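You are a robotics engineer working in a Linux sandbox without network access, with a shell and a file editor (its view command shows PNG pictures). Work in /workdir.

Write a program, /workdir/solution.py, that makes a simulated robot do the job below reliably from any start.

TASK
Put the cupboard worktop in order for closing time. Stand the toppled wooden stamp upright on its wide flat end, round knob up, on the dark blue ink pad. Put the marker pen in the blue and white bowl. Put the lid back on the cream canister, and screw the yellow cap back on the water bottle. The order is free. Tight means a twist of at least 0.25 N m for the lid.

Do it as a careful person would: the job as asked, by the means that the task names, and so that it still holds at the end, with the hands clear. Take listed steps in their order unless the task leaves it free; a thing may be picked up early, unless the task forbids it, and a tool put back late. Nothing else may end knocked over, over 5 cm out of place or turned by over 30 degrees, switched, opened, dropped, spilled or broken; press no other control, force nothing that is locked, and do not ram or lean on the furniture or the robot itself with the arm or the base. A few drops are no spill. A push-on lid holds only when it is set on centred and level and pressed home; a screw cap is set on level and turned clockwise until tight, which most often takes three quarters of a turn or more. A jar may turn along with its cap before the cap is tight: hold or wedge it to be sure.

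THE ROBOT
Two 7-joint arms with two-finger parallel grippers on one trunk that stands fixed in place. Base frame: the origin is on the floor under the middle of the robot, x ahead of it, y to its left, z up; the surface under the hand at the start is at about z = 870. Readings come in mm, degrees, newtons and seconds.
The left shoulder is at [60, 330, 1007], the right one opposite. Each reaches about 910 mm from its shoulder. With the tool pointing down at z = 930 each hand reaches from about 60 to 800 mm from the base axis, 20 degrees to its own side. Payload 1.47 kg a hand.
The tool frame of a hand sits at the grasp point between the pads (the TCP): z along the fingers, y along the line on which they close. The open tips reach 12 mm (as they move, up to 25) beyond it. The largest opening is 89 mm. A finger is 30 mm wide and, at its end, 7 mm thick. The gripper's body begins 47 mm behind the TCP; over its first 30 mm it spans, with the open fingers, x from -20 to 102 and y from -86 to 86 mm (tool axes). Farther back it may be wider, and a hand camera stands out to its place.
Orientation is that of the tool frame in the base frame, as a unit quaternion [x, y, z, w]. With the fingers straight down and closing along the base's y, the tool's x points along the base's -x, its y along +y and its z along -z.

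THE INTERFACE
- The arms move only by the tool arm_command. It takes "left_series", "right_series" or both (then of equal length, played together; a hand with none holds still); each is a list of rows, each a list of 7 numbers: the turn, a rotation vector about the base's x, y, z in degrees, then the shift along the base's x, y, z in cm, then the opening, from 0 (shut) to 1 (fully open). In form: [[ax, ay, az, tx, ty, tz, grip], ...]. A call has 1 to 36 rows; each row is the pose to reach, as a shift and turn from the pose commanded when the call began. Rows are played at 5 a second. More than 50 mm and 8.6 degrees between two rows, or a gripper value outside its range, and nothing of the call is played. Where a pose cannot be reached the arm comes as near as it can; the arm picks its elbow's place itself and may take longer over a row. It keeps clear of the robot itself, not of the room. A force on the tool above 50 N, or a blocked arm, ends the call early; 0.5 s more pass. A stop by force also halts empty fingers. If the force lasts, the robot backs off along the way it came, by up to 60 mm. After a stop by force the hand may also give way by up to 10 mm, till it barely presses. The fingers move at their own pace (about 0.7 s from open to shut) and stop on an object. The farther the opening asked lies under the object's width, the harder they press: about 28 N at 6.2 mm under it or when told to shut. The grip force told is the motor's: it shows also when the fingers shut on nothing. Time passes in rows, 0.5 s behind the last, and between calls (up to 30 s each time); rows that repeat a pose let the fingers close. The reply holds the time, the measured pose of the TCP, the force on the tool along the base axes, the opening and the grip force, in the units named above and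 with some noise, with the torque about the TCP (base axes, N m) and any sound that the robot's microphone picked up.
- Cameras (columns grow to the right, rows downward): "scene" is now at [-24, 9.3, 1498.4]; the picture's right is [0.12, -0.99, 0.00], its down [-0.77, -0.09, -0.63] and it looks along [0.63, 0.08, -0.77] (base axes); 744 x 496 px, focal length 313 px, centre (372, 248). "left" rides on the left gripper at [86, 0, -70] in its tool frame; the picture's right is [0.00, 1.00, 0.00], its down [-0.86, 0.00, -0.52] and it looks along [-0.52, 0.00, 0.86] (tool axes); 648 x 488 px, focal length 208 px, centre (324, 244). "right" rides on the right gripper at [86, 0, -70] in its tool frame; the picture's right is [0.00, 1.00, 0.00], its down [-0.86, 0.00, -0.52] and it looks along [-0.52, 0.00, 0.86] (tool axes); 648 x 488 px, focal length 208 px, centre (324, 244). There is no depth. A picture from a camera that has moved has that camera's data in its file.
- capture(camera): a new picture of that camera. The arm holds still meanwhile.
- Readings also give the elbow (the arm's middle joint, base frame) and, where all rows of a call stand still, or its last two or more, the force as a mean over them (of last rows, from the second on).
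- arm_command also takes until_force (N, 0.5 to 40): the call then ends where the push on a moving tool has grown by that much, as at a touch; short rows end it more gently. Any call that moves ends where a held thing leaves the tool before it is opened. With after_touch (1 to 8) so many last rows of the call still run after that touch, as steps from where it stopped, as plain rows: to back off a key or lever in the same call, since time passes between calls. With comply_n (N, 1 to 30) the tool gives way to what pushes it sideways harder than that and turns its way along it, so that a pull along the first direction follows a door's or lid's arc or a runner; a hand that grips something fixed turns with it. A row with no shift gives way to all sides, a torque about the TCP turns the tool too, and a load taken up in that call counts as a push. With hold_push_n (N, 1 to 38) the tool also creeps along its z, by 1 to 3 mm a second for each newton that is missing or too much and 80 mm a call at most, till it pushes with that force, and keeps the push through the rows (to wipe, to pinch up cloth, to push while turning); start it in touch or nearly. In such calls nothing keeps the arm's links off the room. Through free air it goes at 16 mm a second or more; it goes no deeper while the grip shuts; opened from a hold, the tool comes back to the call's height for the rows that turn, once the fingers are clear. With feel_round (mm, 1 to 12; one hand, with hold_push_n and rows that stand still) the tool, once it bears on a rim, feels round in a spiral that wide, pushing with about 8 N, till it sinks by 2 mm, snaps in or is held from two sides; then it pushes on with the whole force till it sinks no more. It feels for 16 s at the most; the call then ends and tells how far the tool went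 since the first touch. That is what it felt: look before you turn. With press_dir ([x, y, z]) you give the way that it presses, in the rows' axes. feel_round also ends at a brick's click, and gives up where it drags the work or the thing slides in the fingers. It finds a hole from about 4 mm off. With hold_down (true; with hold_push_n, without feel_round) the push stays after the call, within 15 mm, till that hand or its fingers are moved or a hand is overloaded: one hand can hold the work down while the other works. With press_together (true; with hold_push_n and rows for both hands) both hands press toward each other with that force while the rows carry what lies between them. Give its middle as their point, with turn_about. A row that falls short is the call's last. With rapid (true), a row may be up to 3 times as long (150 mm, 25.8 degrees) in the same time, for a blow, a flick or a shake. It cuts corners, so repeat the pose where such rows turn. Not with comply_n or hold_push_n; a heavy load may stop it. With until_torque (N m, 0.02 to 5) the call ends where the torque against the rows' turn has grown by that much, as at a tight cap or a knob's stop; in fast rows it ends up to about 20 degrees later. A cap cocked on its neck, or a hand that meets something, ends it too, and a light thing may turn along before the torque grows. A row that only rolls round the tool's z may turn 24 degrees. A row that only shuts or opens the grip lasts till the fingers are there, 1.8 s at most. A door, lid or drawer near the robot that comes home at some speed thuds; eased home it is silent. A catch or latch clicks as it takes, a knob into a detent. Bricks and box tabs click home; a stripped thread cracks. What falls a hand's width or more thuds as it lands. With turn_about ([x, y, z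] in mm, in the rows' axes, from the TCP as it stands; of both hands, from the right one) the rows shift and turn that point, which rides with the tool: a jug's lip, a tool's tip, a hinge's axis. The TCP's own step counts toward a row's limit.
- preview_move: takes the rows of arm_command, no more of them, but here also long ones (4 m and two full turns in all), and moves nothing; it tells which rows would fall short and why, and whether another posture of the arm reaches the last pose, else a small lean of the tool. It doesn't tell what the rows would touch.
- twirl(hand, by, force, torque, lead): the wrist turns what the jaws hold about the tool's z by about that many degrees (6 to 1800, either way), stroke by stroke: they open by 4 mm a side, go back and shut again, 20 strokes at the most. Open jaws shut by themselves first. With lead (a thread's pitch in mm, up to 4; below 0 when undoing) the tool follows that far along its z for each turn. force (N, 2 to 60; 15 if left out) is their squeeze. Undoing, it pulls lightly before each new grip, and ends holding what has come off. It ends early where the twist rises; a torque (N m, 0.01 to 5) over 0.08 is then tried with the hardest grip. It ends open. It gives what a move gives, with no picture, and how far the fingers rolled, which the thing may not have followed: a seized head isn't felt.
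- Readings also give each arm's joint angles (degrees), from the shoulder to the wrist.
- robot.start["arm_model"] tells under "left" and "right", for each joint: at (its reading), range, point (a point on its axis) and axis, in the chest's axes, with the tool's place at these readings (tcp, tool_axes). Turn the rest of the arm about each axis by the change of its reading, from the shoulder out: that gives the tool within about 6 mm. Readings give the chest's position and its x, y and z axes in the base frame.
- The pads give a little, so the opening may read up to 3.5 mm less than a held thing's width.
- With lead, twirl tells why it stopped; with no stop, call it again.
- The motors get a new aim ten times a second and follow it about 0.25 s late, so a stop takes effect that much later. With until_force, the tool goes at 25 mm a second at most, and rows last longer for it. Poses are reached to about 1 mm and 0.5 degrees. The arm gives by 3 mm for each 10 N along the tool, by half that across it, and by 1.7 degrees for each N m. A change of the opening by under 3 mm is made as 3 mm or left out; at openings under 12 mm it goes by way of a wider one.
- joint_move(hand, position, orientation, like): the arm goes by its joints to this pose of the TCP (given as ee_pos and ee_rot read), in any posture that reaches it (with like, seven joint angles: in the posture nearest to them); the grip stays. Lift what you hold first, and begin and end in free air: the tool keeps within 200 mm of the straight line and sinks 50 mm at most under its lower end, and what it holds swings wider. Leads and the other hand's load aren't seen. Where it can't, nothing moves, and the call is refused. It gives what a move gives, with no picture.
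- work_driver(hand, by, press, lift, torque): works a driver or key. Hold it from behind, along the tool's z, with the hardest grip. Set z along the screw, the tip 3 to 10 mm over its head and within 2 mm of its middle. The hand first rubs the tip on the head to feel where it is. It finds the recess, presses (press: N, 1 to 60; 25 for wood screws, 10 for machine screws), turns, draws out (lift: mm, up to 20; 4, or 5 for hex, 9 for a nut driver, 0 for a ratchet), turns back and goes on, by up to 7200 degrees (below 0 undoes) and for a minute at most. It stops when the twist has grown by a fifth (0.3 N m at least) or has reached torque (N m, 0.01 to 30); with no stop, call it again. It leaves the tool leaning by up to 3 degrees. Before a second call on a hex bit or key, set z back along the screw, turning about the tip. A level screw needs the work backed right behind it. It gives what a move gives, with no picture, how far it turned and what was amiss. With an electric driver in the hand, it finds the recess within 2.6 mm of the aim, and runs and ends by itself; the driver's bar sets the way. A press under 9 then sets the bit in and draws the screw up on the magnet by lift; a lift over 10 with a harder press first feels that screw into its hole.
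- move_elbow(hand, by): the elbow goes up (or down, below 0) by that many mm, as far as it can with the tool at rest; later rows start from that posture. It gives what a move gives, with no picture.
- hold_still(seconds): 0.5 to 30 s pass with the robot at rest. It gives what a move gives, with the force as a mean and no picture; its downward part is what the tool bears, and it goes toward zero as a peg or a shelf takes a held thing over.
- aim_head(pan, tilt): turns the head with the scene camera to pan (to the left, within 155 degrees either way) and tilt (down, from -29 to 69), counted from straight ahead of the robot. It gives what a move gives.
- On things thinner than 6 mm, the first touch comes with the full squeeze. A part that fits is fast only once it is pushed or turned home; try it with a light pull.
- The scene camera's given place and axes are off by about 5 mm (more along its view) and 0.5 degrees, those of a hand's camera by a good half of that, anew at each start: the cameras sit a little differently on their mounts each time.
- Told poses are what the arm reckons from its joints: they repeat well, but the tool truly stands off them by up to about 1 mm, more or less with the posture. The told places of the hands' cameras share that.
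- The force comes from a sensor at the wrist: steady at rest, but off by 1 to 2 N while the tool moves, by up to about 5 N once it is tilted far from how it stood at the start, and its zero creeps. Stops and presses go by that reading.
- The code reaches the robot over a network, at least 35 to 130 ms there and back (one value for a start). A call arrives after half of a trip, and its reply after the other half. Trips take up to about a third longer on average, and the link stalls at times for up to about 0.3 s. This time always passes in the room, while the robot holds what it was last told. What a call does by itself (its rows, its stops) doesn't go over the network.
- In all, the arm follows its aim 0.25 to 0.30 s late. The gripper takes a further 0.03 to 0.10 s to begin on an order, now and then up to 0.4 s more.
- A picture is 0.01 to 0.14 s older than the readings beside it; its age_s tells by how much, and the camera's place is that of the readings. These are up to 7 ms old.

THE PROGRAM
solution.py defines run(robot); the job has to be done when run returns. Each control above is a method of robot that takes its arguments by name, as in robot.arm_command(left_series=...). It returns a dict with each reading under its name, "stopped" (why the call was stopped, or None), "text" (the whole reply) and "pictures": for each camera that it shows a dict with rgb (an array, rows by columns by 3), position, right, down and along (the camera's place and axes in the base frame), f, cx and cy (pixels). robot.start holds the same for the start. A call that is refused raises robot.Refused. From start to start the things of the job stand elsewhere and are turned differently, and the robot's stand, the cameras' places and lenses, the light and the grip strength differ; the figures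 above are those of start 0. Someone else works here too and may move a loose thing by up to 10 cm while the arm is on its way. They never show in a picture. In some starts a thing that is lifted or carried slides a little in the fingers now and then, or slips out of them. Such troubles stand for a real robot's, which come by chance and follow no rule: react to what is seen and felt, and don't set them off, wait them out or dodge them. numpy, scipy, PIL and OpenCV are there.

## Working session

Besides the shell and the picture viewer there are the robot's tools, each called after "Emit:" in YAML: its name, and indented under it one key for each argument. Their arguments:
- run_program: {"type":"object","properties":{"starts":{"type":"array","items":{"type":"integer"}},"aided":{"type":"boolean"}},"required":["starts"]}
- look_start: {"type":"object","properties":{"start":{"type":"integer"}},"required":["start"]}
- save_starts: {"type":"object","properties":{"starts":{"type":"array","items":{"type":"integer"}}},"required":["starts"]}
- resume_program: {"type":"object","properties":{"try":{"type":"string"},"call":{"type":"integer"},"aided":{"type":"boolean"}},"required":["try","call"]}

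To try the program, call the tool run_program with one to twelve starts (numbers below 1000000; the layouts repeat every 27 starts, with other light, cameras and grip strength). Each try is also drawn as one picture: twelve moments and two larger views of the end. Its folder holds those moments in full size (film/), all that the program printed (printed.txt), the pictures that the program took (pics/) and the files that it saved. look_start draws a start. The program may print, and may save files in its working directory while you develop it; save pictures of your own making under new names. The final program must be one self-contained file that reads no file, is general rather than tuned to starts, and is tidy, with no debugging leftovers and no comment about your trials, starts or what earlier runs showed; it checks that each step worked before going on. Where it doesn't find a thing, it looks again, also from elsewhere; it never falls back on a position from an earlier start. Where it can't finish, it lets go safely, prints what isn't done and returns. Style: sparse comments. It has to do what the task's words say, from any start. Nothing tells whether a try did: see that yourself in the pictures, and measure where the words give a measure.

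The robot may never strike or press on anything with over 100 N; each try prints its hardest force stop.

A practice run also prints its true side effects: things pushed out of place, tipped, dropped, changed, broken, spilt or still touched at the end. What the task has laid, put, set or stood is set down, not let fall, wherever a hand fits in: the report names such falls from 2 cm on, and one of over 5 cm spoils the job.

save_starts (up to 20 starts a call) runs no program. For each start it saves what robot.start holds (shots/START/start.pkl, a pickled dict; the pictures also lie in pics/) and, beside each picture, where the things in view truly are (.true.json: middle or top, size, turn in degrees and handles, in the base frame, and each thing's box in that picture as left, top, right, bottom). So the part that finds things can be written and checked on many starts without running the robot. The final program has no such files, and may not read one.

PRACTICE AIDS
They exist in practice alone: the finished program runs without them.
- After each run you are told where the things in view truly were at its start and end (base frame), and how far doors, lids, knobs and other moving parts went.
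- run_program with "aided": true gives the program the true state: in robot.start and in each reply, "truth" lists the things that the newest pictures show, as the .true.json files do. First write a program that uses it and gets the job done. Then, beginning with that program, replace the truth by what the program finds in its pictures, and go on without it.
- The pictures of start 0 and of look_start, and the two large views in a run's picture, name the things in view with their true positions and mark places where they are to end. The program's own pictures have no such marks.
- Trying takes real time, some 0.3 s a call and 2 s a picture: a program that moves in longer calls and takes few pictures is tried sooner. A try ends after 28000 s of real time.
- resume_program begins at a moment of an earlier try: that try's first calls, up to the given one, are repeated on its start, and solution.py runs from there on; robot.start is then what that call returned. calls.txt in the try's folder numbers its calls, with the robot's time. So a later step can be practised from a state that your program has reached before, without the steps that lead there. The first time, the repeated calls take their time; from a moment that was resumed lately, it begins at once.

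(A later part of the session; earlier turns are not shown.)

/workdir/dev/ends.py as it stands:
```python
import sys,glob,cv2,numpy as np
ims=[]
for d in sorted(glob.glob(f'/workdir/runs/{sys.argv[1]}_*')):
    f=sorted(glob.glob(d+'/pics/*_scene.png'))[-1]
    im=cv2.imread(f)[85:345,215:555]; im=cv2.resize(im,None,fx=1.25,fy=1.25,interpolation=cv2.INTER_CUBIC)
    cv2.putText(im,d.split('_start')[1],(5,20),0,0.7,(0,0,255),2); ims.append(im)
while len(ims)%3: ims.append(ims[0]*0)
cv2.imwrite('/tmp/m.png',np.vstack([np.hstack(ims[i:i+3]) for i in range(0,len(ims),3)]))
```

Emit:
run_program:
  starts: [324,325,326,327,328,329,330,331,332,333,334,335]

```text
start 324: the program ran to its end; ended at 603 s after 301 calls; force stops 0; side effects: none; picture: runs/044_start324/film.png
truly, at the start (base frame, mm): rubber stamp middle [319.0, 265.0, 886.0], turned 100.0 degrees; ink pad middle [305.0, 153.0, 876.0], turned -38.0 degrees; water bottle middle [404.0, 1.0, 976.0], turned 59.0 degrees; canister middle [277.0, -162.0, 937.0], turned -107.0 degrees; marker pen middle [448.0, -368.0, 879.0], turned 174.0 degrees; cereal bowl middle [704.0, -239.0, 904.0], turned -23.0 degrees; spray bottle trigger middle [588.0, 157.0, 1095.0], turned to -0.0 degrees (shut 0.0, open 20.0); spray bottle middle [588.0, 121.0, 1005.0], turned -90.0 degrees; lid middle [268.0, -50.0, 876.0], turned 90.0 degrees; roll of bin bags middle [444.0, 280.0, 896.0], turned 90.0 degrees; lid middle [488.0, -250.0, 892.0], turned 90.0 degrees; sev crumb middle [296.0, 294.0, 872.0], turned 157.0 degrees; sev crumb middle [294.0, 320.0, 872.0], turned 149.0 degrees; sev crumb middle [270.0, 317.0, 872.0], turned 180.0 degrees; sev crumb middle [270.0, 343.0, 872.0], turned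 -114.0 degrees
truly, at the end (base frame, mm): rubber stamp middle [305.0, 154.0, 922.0], turned 164.0 degrees; ink pad middle [305.0, 153.0, 876.0], turned -38.0 degrees; water bottle middle [404.0, 1.0, 976.0], turned 59.0 degrees; canister middle [278.0, -161.0, 937.0], turned -107.0 degrees; marker pen middle [715.0, -220.0, 918.0], turned -121.0 degrees; cereal bowl middle [704.0, -239.0, 904.0], turned -23.0 degrees; spray bottle trigger middle [588.0, 157.0, 1095.0], turned to -0.0 degrees (shut 0.0, open 20.0); lid middle [278.0, -161.0, 1013.0], turned 164.0 degrees; roll of bin bags middle [444.0, 280.0, 896.0], turned 90.0 degrees; microfibre cloth middle [399.0, 571.0, 873.0], its own corners [[573.0, 410.0, 873.0], [558.0, 734.0, 873.0], [235.0, 725.0, 874.0], [250.0, 402.0, 873.0]], 100% lying open
truly, parts that move: spray bottle trigger turns from 0 (shut) to 20 (open) degrees: -0 at the start, -0 to -0 on the way, -0 at the end; right store cupboard door turns from 0 (shut) to 108 (open) degrees: 0 at the start, 0 to 0 on the way, 0 at the end
Trouble: the fingers did not get round the pen.
Trouble: the pad is not where it was.
Trouble: the stamp slipped out of the fingers.
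Trouble: the pad is not where it was.

start 325: the program ran to its end; ended at 308 s after 156 calls; force stops 0; side effects: none; picture: runs/044_start325/film.png
truly, at the start (base frame, mm): rubber stamp middle [427.0, 270.0, 886.0], turned 96.0 degrees; ink pad middle [398.0, 192.0, 876.0], turned -51.0 degrees; water bottle middle [599.0, 122.0, 976.0], turned -177.0 degrees; canister middle [497.0, -316.0, 937.0], turned 73.0 degrees; marker pen middle [558.0, -110.0, 879.0], turned -89.0 degrees; cereal bowl middle [761.0, -56.0, 904.0], turned 26.0 degrees; lid middle [466.0, -50.0, 876.0], turned 90.0 degrees
truly, at the end (base frame, mm): rubber stamp middle [399.0, 192.0, 922.0], turned -41.0 degrees; ink pad middle [399.0, 192.0, 876.0], turned -51.0 degrees; water bottle middle [599.0, 122.0, 976.0], turned -177.0 degrees; canister middle [498.0, -316.0, 937.0], turned 73.0 degrees; marker pen middle [773.0, -36.0, 920.0], turned 60.0 degrees; cereal bowl middle [761.0, -56.0, 904.0], turned 26.0 degrees; lid middle [498.0, -316.0, 1013.0], turned 90.0 degrees; lid middle [599.0, 122.0, 1080.0], turned -180.0 degrees; roll of bin bags middle [544.0, 280.0, 896.0], turned 90.0 degrees; microfibre cloth middle [499.0, 571.0, 873.0], its own corners [[673.0, 410.0, 873.0], [658.0, 734.0, 873.0], [335.0, 725.0, 874.0], [350.0, 402.0, 873.0]], 100% lying open
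truly, parts that move: spray bottle trigger turns from 0 (shut) to 20 (open) degrees: -0 at the start, -0 to -0 on the way, -0 at the end; right store cupboard door turns from 0 (shut) to 108 (open) degrees: 0 at the start, 0 to 0 on the way, 0 at the end

start 326: the program ran to its end; ended at 300 s after 161 calls; force stops 0; side effects: none; picture: runs/044_start326/film.png
truly, at the start (base frame, mm): rubber stamp middle [321.0, 235.0, 886.0], turned 80.0 degrees; ink pad middle [282.0, 162.0, 876.0], turned -122.0 degrees; water bottle middle [372.0, -270.0, 976.0], turned -163.0 degrees; canister middle [268.0, -393.0, 937.0], turned -39.0 degrees; marker pen middle [321.0, -43.0, 879.0], turned -92.0 degrees; cereal bowl middle [690.0, -212.0, 904.0], turned -20.0 degrees; spray bottle trigger middle [587.0, 107.0, 1095.0], turned to -0.0 degrees (shut 0.0, open 20.0); lid middle [267.0, -100.0, 876.0], turned 90.0 degrees; spray bottle middle [587.0, 71.0, 1005.0], turned -90.0 degrees; lid middle [487.0, -300.0, 892.0], turned 90.0 degrees; roll of bin bags middle [444.0, 230.0, 896.0], turned 90.0 degrees
truly, at the end (base frame, mm): rubber stamp middle [284.0, 162.0, 922.0], turned 28.0 degrees; ink pad middle [282.0, 162.0, 876.0], turned -122.0 degrees; water bottle middle [371.0, -271.0, 976.0], turned -164.0 degrees; canister middle [269.0, -393.0, 937.0], turned -39.0 degrees; marker pen middle [703.0, -194.0, 919.0], turned 60.0 degrees; cereal bowl middle [690.0, -212.0, 904.0], turned -20.0 degrees; lid middle [371.0, -271.0, 1080.0], turned -134.0 degrees; lid middle [269.0, -393.0, 1012.0], turned 90.0 degrees; spray bottle trigger middle [587.0, 107.0, 1095.0], turned to -0.0 degrees (shut 0.0, open 20.0); microfibre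 cloth middle [399.0, 521.0, 873.0], its own corners [[573.0, 361.0, 873.0], [558.0, 684.0, 873.0], [235.0, 675.0, 874.0], [250.0, 352.0, 873.0]], 100% lying open; roll of bin bags middle [444.0, 230.0, 896.0], turned 90.0 degrees
truly, parts that move: spray bottle trigger turns from 0 (shut) to 20 (open) degrees: -0 at the start, -0 to -0 on the way, -0 at the end; right store cupboard door turns from 0 (shut) to 108 (open) degrees: 0 at the start, 0 to 0 on the way, 0 at the end

start 327: the program ran to its end; ended at 327 s after 158 calls; force stops 0; side effects: none; picture: runs/044_start327/film.png
truly, at the start (base frame, mm): rubber stamp middle [419.0, 215.0, 886.0], turned 100.0 degrees; ink pad middle [359.0, 12.0, 876.0], turned -50.0 degrees; water bottle middle [653.0, -247.0, 976.0], turned -4.0 degrees; canister middle [418.0, -375.0, 937.0], turned 94.0 degrees; marker pen middle [610.0, -132.0, 879.0], turned 38.0 degrees; cereal bowl middle [799.0, -210.0, 904.0], turned 89.0 degrees; spray bottle trigger middle [720.0, 4.0, 1095.0], turned to -0.0 degrees (shut 0.0, open 20.0); lid middle [400.0, -202.0, 876.0], turned 90.0 degrees
truly, at the end (base frame, mm): rubber stamp middle [360.0, 11.0, 922.0], turned 70.0 degrees; ink pad middle [359.0, 12.0, 876.0], turned -50.0 degrees; water bottle middle [653.0, -247.0, 976.0], turned -4.0 degrees; canister middle [419.0, -375.0, 937.0], turned 94.0 degrees; marker pen middle [811.0, -192.0, 919.0], turned 61.0 degrees; cereal bowl middle [799.0, -210.0, 904.0], turned 89.0 degrees; lid middle [419.0, -375.0, 1012.0], turned 90.0 degrees; lid middle [653.0, -247.0, 1080.0], turned -176.0 degrees; microfibre cloth middle [499.0, 521.0, 873.0], its own corners [[673.0, 360.0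, 873.0], [658.0, 684.0, 873.0], [335.0, 675.0, 874.0], [350.0, 352.0, 873.0]], 100% lying open; roll of bin bags middle [544.0, 230.0, 896.0], turned 90.0 degrees
truly, parts that move: spray bottle trigger turns from 0 (shut) to 20 (open) degrees: -0 at the start, -0 to -0 on the way, -0 at the end; right store cupboard door turns from 0 (shut) to 108 (open) degrees: 0 at the start, 0 to 0 on the way, 0 at the end

start 328: the program ran to its end; ended at 414 s after 209 calls; force stops 0; side effects: none; picture: runs/044_start328/film.png
truly, at the start (base frame, mm): rubber stamp middle [369.0, 265.0, 886.0], turned 100.0 degrees; ink pad middle [299.0, 173.0, 876.0], turned 81.0 degrees; water bottle middle [496.0, 124.0, 976.0], turned -143.0 degrees; canister middle [409.0, -346.0, 937.0], turned -142.0 degrees; marker pen middle [403.0, -97.0, 879.0], turned 174.0 degrees; cereal bowl middle [737.0, -90.0, 904.0], turned -79.0 degrees; lid middle [392.0, -50.0, 876.0], turned 90.0 degrees; spray bottle trigger middle [712.0, 157.0, 1095.0], turned to -0.0 degrees (shut 0.0, open 20.0); roll of bin bags middle [494.0, 280.0, 896.0], turned 90.0 degrees; sev crumb middle [346.0, 295.0, 872.0], turned 157.0 degrees; spray bottle middle [712.0, 121.0, 1005.0], turned -90.0 degrees; sev crumb middle [343.0, 320.0, 872.0], turned 149.0 degrees; sev crumb middle [319.0, 318.0, 872.0], turned 180.0 degrees; sev crumb middle [320.0, 343.0, 872.0], turned -114.0 degrees
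truly, at the end (base frame, mm): rubber stamp middle [300.0, 174.0, 922.0], turned 11.0 degrees; ink pad middle [299.0, 173.0, 876.0], turned 81.0 degrees; water bottle middle [496.0, 125.0, 976.0], turned -142.0 degrees; canister middle [410.0, -346.0, 937.0], turned -142.0 degrees; marker pen middle [747.0, -70.0, 919.0], turned -119.0 degrees; cereal bowl middle [737.0, -90.0, 904.0], turned -79.0 degrees; lid middle [410.0, -346.0, 1012.0], turned 75.0 degrees; lid middle [496.0, 125.0, 1080.0], turned -162.0 degrees; roll of bin bags middle [494.0, 280.0, 896.0], turned 90.0 degrees; microfibre cloth middle [449.0, 571.0, 873.0], its own corners [[623.0, 411.0, 873.0], [608.0, 734.0, 873.0], [285.0, 725.0, 874.0], [300.0, 402.0, 873.0]], 100% lying open; spray bottle trigger middle [712.0, 157.0, 1095.0], turned to -0.0 degrees (shut 0.0, open 20.0)
truly, parts that move: spray bottle trigger turns from 0 (shut) to 20 (open) degrees: -0 at the start, -0 to -0 on the way, -0 at the end; right store cupboard door turns from 0 (shut) to 108 (open) degrees: 0 at the start, 0 to 0 on the way, 0 at the end
Trouble: the right hand was stopped: stopped in row 5 (right hand): the held thing left the tool; the commanded pose is now the measured one.
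Trouble: the stamp slipped out of the fingers.

start 329: the program ran to its end; ended at 319 s after 161 calls; force stops 0; side effects: none; picture: runs/044_start329/film.png
truly, at the start (base frame, mm): rubber stamp middle [369.0, 315.0, 886.0], turned 100.0 degrees; ink pad middle [359.0, 210.0, 876.0], turned 96.0 degrees; water bottle middle [520.0, 66.0, 976.0], turned -118.0 degrees; canister middle [427.0, -253.0, 937.0], turned 131.0 degrees; marker pen middle [274.0, -32.0, 879.0], turned -73.0 degrees; cereal bowl middle [696.0, 52.0, 904.0], turned 121.0 degrees; lid middle [570.0, -136.0, 892.0], turned 90.0 degrees; lid middle [350.0, 64.0, 876.0], turned 90.0 degrees
truly, at the end (base frame, mm): rubber stamp middle [360.0, 211.0, 922.0], turned 6.0 degrees; ink pad middle [359.0, 210.0, 876.0], turned 96.0 degrees; water bottle middle [521.0, 65.0, 976.0], turned -121.0 degrees; canister middle [428.0, -253.0, 937.0], turned 131.0 degrees; marker pen middle [712.0, 69.0, 919.0], turned -138.0 degrees; cereal bowl middle [696.0, 52.0, 904.0], turned 121.0 degrees; lid middle [428.0, -253.0, 1014.0], turned 75.0 degrees; spray bottle trigger middle [670.0, 271.0, 1095.0], turned to -0.0 degrees (shut 0.0, open 20.0); roll of bin bags middle [494.0, 330.0, 896.0], turned 90.0 degrees; sev crumb middle [344.0, 370.0, 872.0], turned 149.0 degrees; sev crumb middle [320.0, 393.0, 872.0], turned -114.0 degrees; lid middle [521.0, 65.0, 1080.0], turned -177.0 degrees; spray bottle middle [670.0, 235.0, 1005.0], turned -90.0 degrees; microfibre cloth middle [449.0, 621.0, 873.0], its own corners [[623.0, 460.0, 873.0], [608.0, 784.0, 873.0], [285.0, 775.0, 874.0], [300.0, 452.0, 873.0]], 100% lying open
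truly, parts that move: spray bottle trigger turns from 0 (shut) to 20 (open) degrees: -0 at the start, -0 to -0 on the way, -0 at the end; right store cupboard door turns from 0 (shut) to 108 (open) degrees: 0 at the start, 0 to 0 on the way, 0 at the end

start 330: the program ran to its end; ended at 484 s after 230 calls; force stops 0; side effects: none; picture: runs/044_start330/film.png
truly, at the start (base frame, mm): rubber stamp middle [369.0, 265.0, 886.0], turned 100.0 degrees; ink pad middle [449.0, 82.0, 876.0], turned 11.0 degrees; water bottle middle [546.0, -30.0, 976.0], turned 37.0 degrees; canister middle [302.0, -160.0, 937.0], turned 86.0 degrees; marker pen middle [366.0, 4.0, 879.0], turned -9.0 degrees; cereal bowl middle [702.0, -63.0, 904.0], turned -8.0 degrees; roll of bin bags middle [494.0, 280.0, 896.0], turned 90.0 degrees; sev crumb middle [343.0, 320.0, 872.0], turned 149.0 degrees; sev crumb middle [319.0, 318.0, 872.0], turned 180.0 degrees; lid middle [420.0, -50.0, 876.0], turned 90.0 degrees; spray bottle trigger middle [740.0, 157.0, 1095.0], turned to -0.0 degrees (shut 0.0, open 20.0); spray bottle middle [740.0, 121.0, 1005.0], turned -90.0 degrees
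truly, at the end (base frame, mm): rubber stamp middle [449.0, 82.0, 922.0], turned -169.0 degrees; ink pad middle [449.0, 82.0, 876.0], turned 11.0 degrees; water bottle middle [546.0, -30.0, 976.0], turned 37.0 degrees; canister middle [303.0, -159.0, 937.0], turned 86.0 degrees; marker pen middle [712.0, -84.0, 920.0], turned -60.0 degrees; cereal bowl middle [702.0, -63.0, 904.0], turned -8.0 degrees; lid middle [303.0, -159.0, 1013.0], turned 105.0 degrees; roll of bin bags middle [494.0, 280.0, 896.0], turned 90.0 degrees; microfibre cloth middle [449.0, 571.0, 873.0], its own corners [[623.0, 411.0, 873.0], [608.0, 734.0, 873.0], [285.0, 725.0, 874.0], [300.0, 402.0, 873.0]], 100% lying open; spray bottle trigger middle [740.0, 157.0, 1095.0], turned to -0.0 degrees (shut 0.0, open 20.0); lid middle [546.0, -30.0, 1080.0], turned -10.0 degrees
truly, parts that move: spray bottle trigger turns from 0 (shut) to 20 (open) degrees: -0 at the start, -0 to -0 on the way, -0 at the end; right store cupboard door turns from 0 (shut) to 108 (open) degrees: 0 at the start, 0 to 0 on the way, 0 at the end
Trouble: the pad is not where it was.
Trouble: the fingers did not get round the stamp.

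start 331: the program ran to its end; ended at 321 s after 163 calls; force stops 0; side effects: none; picture: runs/044_start331/film.png
truly, at the start (base frame, mm): rubber stamp middle [369.0, 265.0, 886.0], turned 100.0 degrees; ink pad middle [425.0, 48.0, 876.0], turned 73.0 degrees; water bottle middle [609.0, 110.0, 976.0], turned -5.0 degrees; canister middle [419.0, -227.0, 937.0], turned -152.0 degrees; marker pen middle [491.0, -102.0, 879.0], turned 2.0 degrees; cereal bowl middle [698.0, -49.0, 904.0], turned -105.0 degrees; lid middle [445.0, -50.0, 876.0], turned 90.0 degrees; roll of bin bags middle [494.0, 280.0, 896.0], turned 90.0 degrees; sev crumb middle [344.0, 320.0, 872.0], turned 149.0 degrees; sev crumb middle [320.0, 317.0, 872.0], turned 180.0 degrees; sev crumb middle [349.0, 341.0, 872.0], turned -117.0 degrees; spray bottle trigger middle [765.0, 157.0, 1095.0], turned to -0.0 degrees (shut 0.0, open 20.0); sev crumb middle [316.0, 367.0, 872.0], turned 147.0 degrees
truly, at the end (base frame, mm): rubber stamp middle [425.0, 47.0, 922.0], turned 53.0 degrees; ink pad middle [425.0, 48.0, 876.0], turned 73.0 degrees; water bottle middle [609.0, 111.0, 976.0], turned -6.0 degrees; canister middle [420.0, -226.0, 937.0], turned -152.0 degrees; marker pen middle [715.0, -35.0, 919.0], turned 44.0 degrees; cereal bowl middle [698.0, -49.0, 904.0], turned -105.0 degrees; lid middle [420.0, -226.0, 1012.0], turned 105.0 degrees; roll of bin bags middle [494.0, 280.0, 896.0], turned 90.0 degrees; lid middle [609.0, 111.0, 1080.0], turned -116.0 degrees; microfibre cloth middle [449.0, 571.0, 873.0], its own corners [[623.0, 410.0, 873.0], [608.0, 734.0, 873.0], [285.0, 725.0, 874.0], [300.0, 402.0, 873.0]], 100% lying open
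truly, parts that move: spray bottle trigger turns from 0 (shut) to 20 (open) degrees: -0 at the start, -0 to -0 on the way, -0 at the end; right store cupboard door turns from 0 (shut) to 108 (open) degrees: 0 at the start, 0 to 0 on the way, 0 at the end

start 332: the program ran to its end; ended at 367 s after 184 calls; force stops 0; side effects: none; picture: runs/044_start332/film.png
truly, at the start (base frame, mm): rubber stamp middle [423.0, 264.0, 886.0], turned 105.0 degrees; ink pad middle [396.0, 200.0, 876.0], turned 6.0 degrees; water bottle middle [387.0, 53.0, 976.0], turned -58.0 degrees; canister middle [426.0, -306.0, 937.0], turned -148.0 degrees; marker pen middle [447.0, -113.0, 879.0], turned -90.0 degrees; cereal bowl middle [644.0, -27.0, 904.0], turned -91.0 degrees; lid middle [354.0, -50.0, 876.0], turned 90.0 degrees; spray bottle trigger middle [674.0, 157.0, 1095.0], turned to -0.0 degrees (shut 0.0, open 20.0); lid middle [574.0, -250.0, 892.0], turned 90.0 degrees
truly, at the end (base frame, mm): rubber stamp middle [395.0, 199.0, 922.0], turned -174.0 degrees; ink pad middle [396.0, 200.0, 876.0], turned 6.0 degrees; water bottle middle [387.0, 53.0, 976.0], turned -58.0 degrees; canister middle [426.0, -305.0, 937.0], turned -148.0 degrees; marker pen middle [663.0, -15.0, 919.0], turned -150.0 degrees; cereal bowl middle [644.0, -27.0, 904.0], turned -91.0 degrees; lid middle [426.0, -305.0, 1014.0], turned 90.0 degrees; spray bottle trigger middle [674.0, 157.0, 1095.0], turned to -0.0 degrees (shut 0.0, open 20.0); lid middle [387.0, 53.0, 1080.0], turned -39.0 degrees; roll of bin bags middle [544.0, 280.0, 896.0], turned 90.0 degrees; microfibre cloth middle [499.0, 571.0, 873.0], its own corners [[673.0, 411.0, 873.0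], [658.0, 734.0, 873.0], [335.0, 725.0, 874.0], [350.0, 402.0, 873.0]], 100% lying open
truly, parts that move: spray bottle trigger turns from 0 (shut) to 20 (open) degrees: -0 at the start, -0 to -0 on the way, -0 at the end; right store cupboard door turns from 0 (shut) to 108 (open) degrees: 0 at the start, 0 to 0 on the way, 0 at the end
Trouble: the fingers did not get round the pen.

start 333: the program ran to its end; ended at 384 s after 194 calls; force stops 0; side effects: none; picture: runs/044_start333/film.png
truly, at the start (base frame, mm): rubber stamp middle [464.0, 308.0, 886.0], turned 28.0 degrees; ink pad middle [400.0, 198.0, 876.0], turned 45.0 degrees; water bottle middle [547.0, 75.0, 976.0], turned 55.0 degrees; canister middle [358.0, -178.0, 937.0], turned -165.0 degrees; marker pen middle [361.0, -94.0, 879.0], turned -1.0 degrees; cereal bowl middle [803.0, -69.0, 904.0], turned -18.0 degrees; lid middle [400.0, 0.0, 876.0], turned 90.0 degrees; roll of bin bags middle [544.0, 280.0, 896.0], turned 90.0 degrees; spray bottle middle [720.0, 171.0, 1005.0], turned -90.0 degrees
truly, at the end (base frame, mm): rubber stamp middle [400.0, 196.0, 922.0], turned 175.0 degrees; ink pad middle [400.0, 198.0, 876.0], turned 45.0 degrees; water bottle middle [548.0, 75.0, 976.0], turned 55.0 degrees; canister middle [358.0, -178.0, 937.0], turned -165.0 degrees; marker pen middle [819.0, -53.0, 919.0], turned 45.0 degrees; cereal bowl middle [803.0, -69.0, 904.0], turned -18.0 degrees; lid middle [358.0, -178.0, 1013.0], turned 105.0 degrees; spray bottle trigger middle [720.0, 207.0, 1095.0], turned to -0.0 degrees (shut 0.0, open 20.0); lid middle [548.0, 75.0, 1080.0], turned -176.0 degrees; roll of bin bags middle [544.0, 280.0, 896.0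], turned 90.0 degrees; microfibre cloth middle [499.0, 571.0, 873.0], its own corners [[673.0, 410.0, 873.0], [658.0, 734.0, 873.0], [335.0, 725.0, 874.0], [350.0, 402.0, 873.0]], 100% lying open
truly, parts that move: spray bottle trigger turns from 0 (shut) to 20 (open) degrees: -0 at the start, -0 to -0 on the way, -0 at the end; right store cupboard door turns from 0 (shut) to 108 (open) degrees: 0 at the start, 0 to 0 on the way, 0 at the end
Trouble: the pen does not sit in the fingers as it should.

start 334: the program ran to its end; ended at 333 s after 158 calls; force stops 0; side effects: none; picture: runs/044_start334/film.png
truly, at the start (base frame, mm): rubber stamp middle [319.0, 215.0, 886.0], turned 100.0 degrees; ink pad middle [303.0, -7.0, 876.0], turned -93.0 degrees; water bottle middle [498.0, 7.0, 976.0], turned -40.0 degrees; canister middle [333.0, -329.0, 937.0], turned -159.0 degrees; marker pen middle [452.0, -98.0, 879.0], turned 34.0 degrees; cereal bowl middle [672.0, -125.0, 904.0], turned 83.0 degrees; spray bottle trigger middle [670.0, 107.0, 1095.0], turned to -0.0 degrees (shut 0.0, open 20.0); roll of bin bags middle [444.0, 230.0, 896.0], turned 90.0 degrees; spray bottle middle [670.0, 71.0, 1005.0], turned -90.0 degrees; lid middle [350.0, -100.0, 876.0], turned 90.0 degrees; sev crumb middle [294.0, 270.0, 872.0], turned 149.0 degrees; sev crumb middle [269.0, 268.0, 872.0], turned 180.0 degrees
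truly, at the end (base frame, mm): rubber stamp middle [302.0, -7.0, 922.0], turned 47.0 degrees; ink pad middle [303.0, -7.0, 876.0], turned -93.0 degrees; water bottle middle [498.0, 8.0, 976.0], turned -40.0 degrees; canister middle [333.0, -329.0, 937.0], turned -159.0 degrees; marker pen middle [683.0, -106.0, 919.0], turned 61.0 degrees; cereal bowl middle [672.0, -125.0, 904.0], turned 83.0 degrees; lid middle [333.0, -329.0, 1013.0], turned 88.0 degrees; microfibre cloth middle [399.0, 521.0, 873.0], its own corners [[573.0, 361.0, 873.0], [558.0, 684.0, 873.0], [235.0, 675.0, 874.0], [250.0, 352.0, 873.0]], 100% lying open; roll of bin bags middle [444.0, 230.0, 896.0], turned 90.0 degrees; spray bottle trigger middle [670.0, 107.0, 1095.0], turned to -0.0 degrees (shut 0.0, open 20.0)
truly, parts that move: spray bottle trigger turns from 0 (shut) to 20 (open) degrees: -0 at the start, -0 to -0 on the way, -0 at the end; right store cupboard door turns from 0 (shut) to 108 (open) degrees: 0 at the start, 0 to 0 on the way, 0 at the end

start 335: the program ran to its end; ended at 300 s after 156 calls; force stops 0; side effects: none; picture: runs/044_start335/film.png
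truly, at the start (base frame, mm): rubber stamp middle [398.0, 257.0, 886.0], turned 142.0 degrees; ink pad middle [395.0, 185.0, 876.0], turned -159.0 degrees; water bottle middle [511.0, -27.0, 976.0], turned 25.0 degrees; canister middle [477.0, -393.0, 937.0], turned -82.0 degrees; marker pen middle [350.0, -159.0, 879.0], turned -65.0 degrees; cereal bowl middle [735.0, -190.0, 904.0], turned -87.0 degrees; spray bottle trigger middle [670.0, 190.0, 1095.0], turned to -0.0 degrees (shut 0.0, open 20.0); lid middle [350.0, -17.0, 876.0], turned 90.0 degrees
truly, at the end (base frame, mm): rubber stamp middle [393.0, 186.0, 922.0], turned -159.0 degrees; ink pad middle [395.0, 185.0, 876.0], turned -159.0 degrees; water bottle middle [510.0, -27.0, 976.0], turned 25.0 degrees; canister middle [478.0, -393.0, 937.0], turned -82.0 degrees; marker pen middle [746.0, -211.0, 920.0], turned -60.0 degrees; cereal bowl middle [735.0, -190.0, 904.0], turned -87.0 degrees; lid middle [478.0, -393.0, 1012.0], turned 75.0 degrees; spray bottle trigger middle [670.0, 190.0, 1095.0], turned to -0.0 degrees (shut 0.0, open 20.0); microfibre cloth middle [449.0, 521.0, 873.0], its own corners [[623.0, 360.0, 873.0], [608.0, 684.0, 873.0], [285.0, 675.0, 874.0], [300.0, 352.0, 873.0]], 100% lying open; roll of bin bags middle [494.0, 230.0, 896.0], turned 90.0 degrees; lid middle [510.0, -27.0, 1080.0], turned -175.0 degrees
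truly, parts that move: spray bottle trigger turns from 0 (shut) to 20 (open) degrees: -0 at the start, -0 to -0 on the way, -0 at the end; right store cupboard door turns from 0 (shut) to 108 (open) degrees: 0 at the start, 0 to 0 on the way, 0 at the end
```

```bash
cd /workdir && md5sum solution.py && python3 dev/ends.py 044 && ls runs | tail -15
```

```text
f14722bf8c716097875670e990cb7483  solution.py
042_start318
043_start316
043_start343
044_start324
044_start325
044_start326
044_start327
044_start328
044_start329
044_start330
044_start331
044_start332
044_start333
044_start334
044_start335
```

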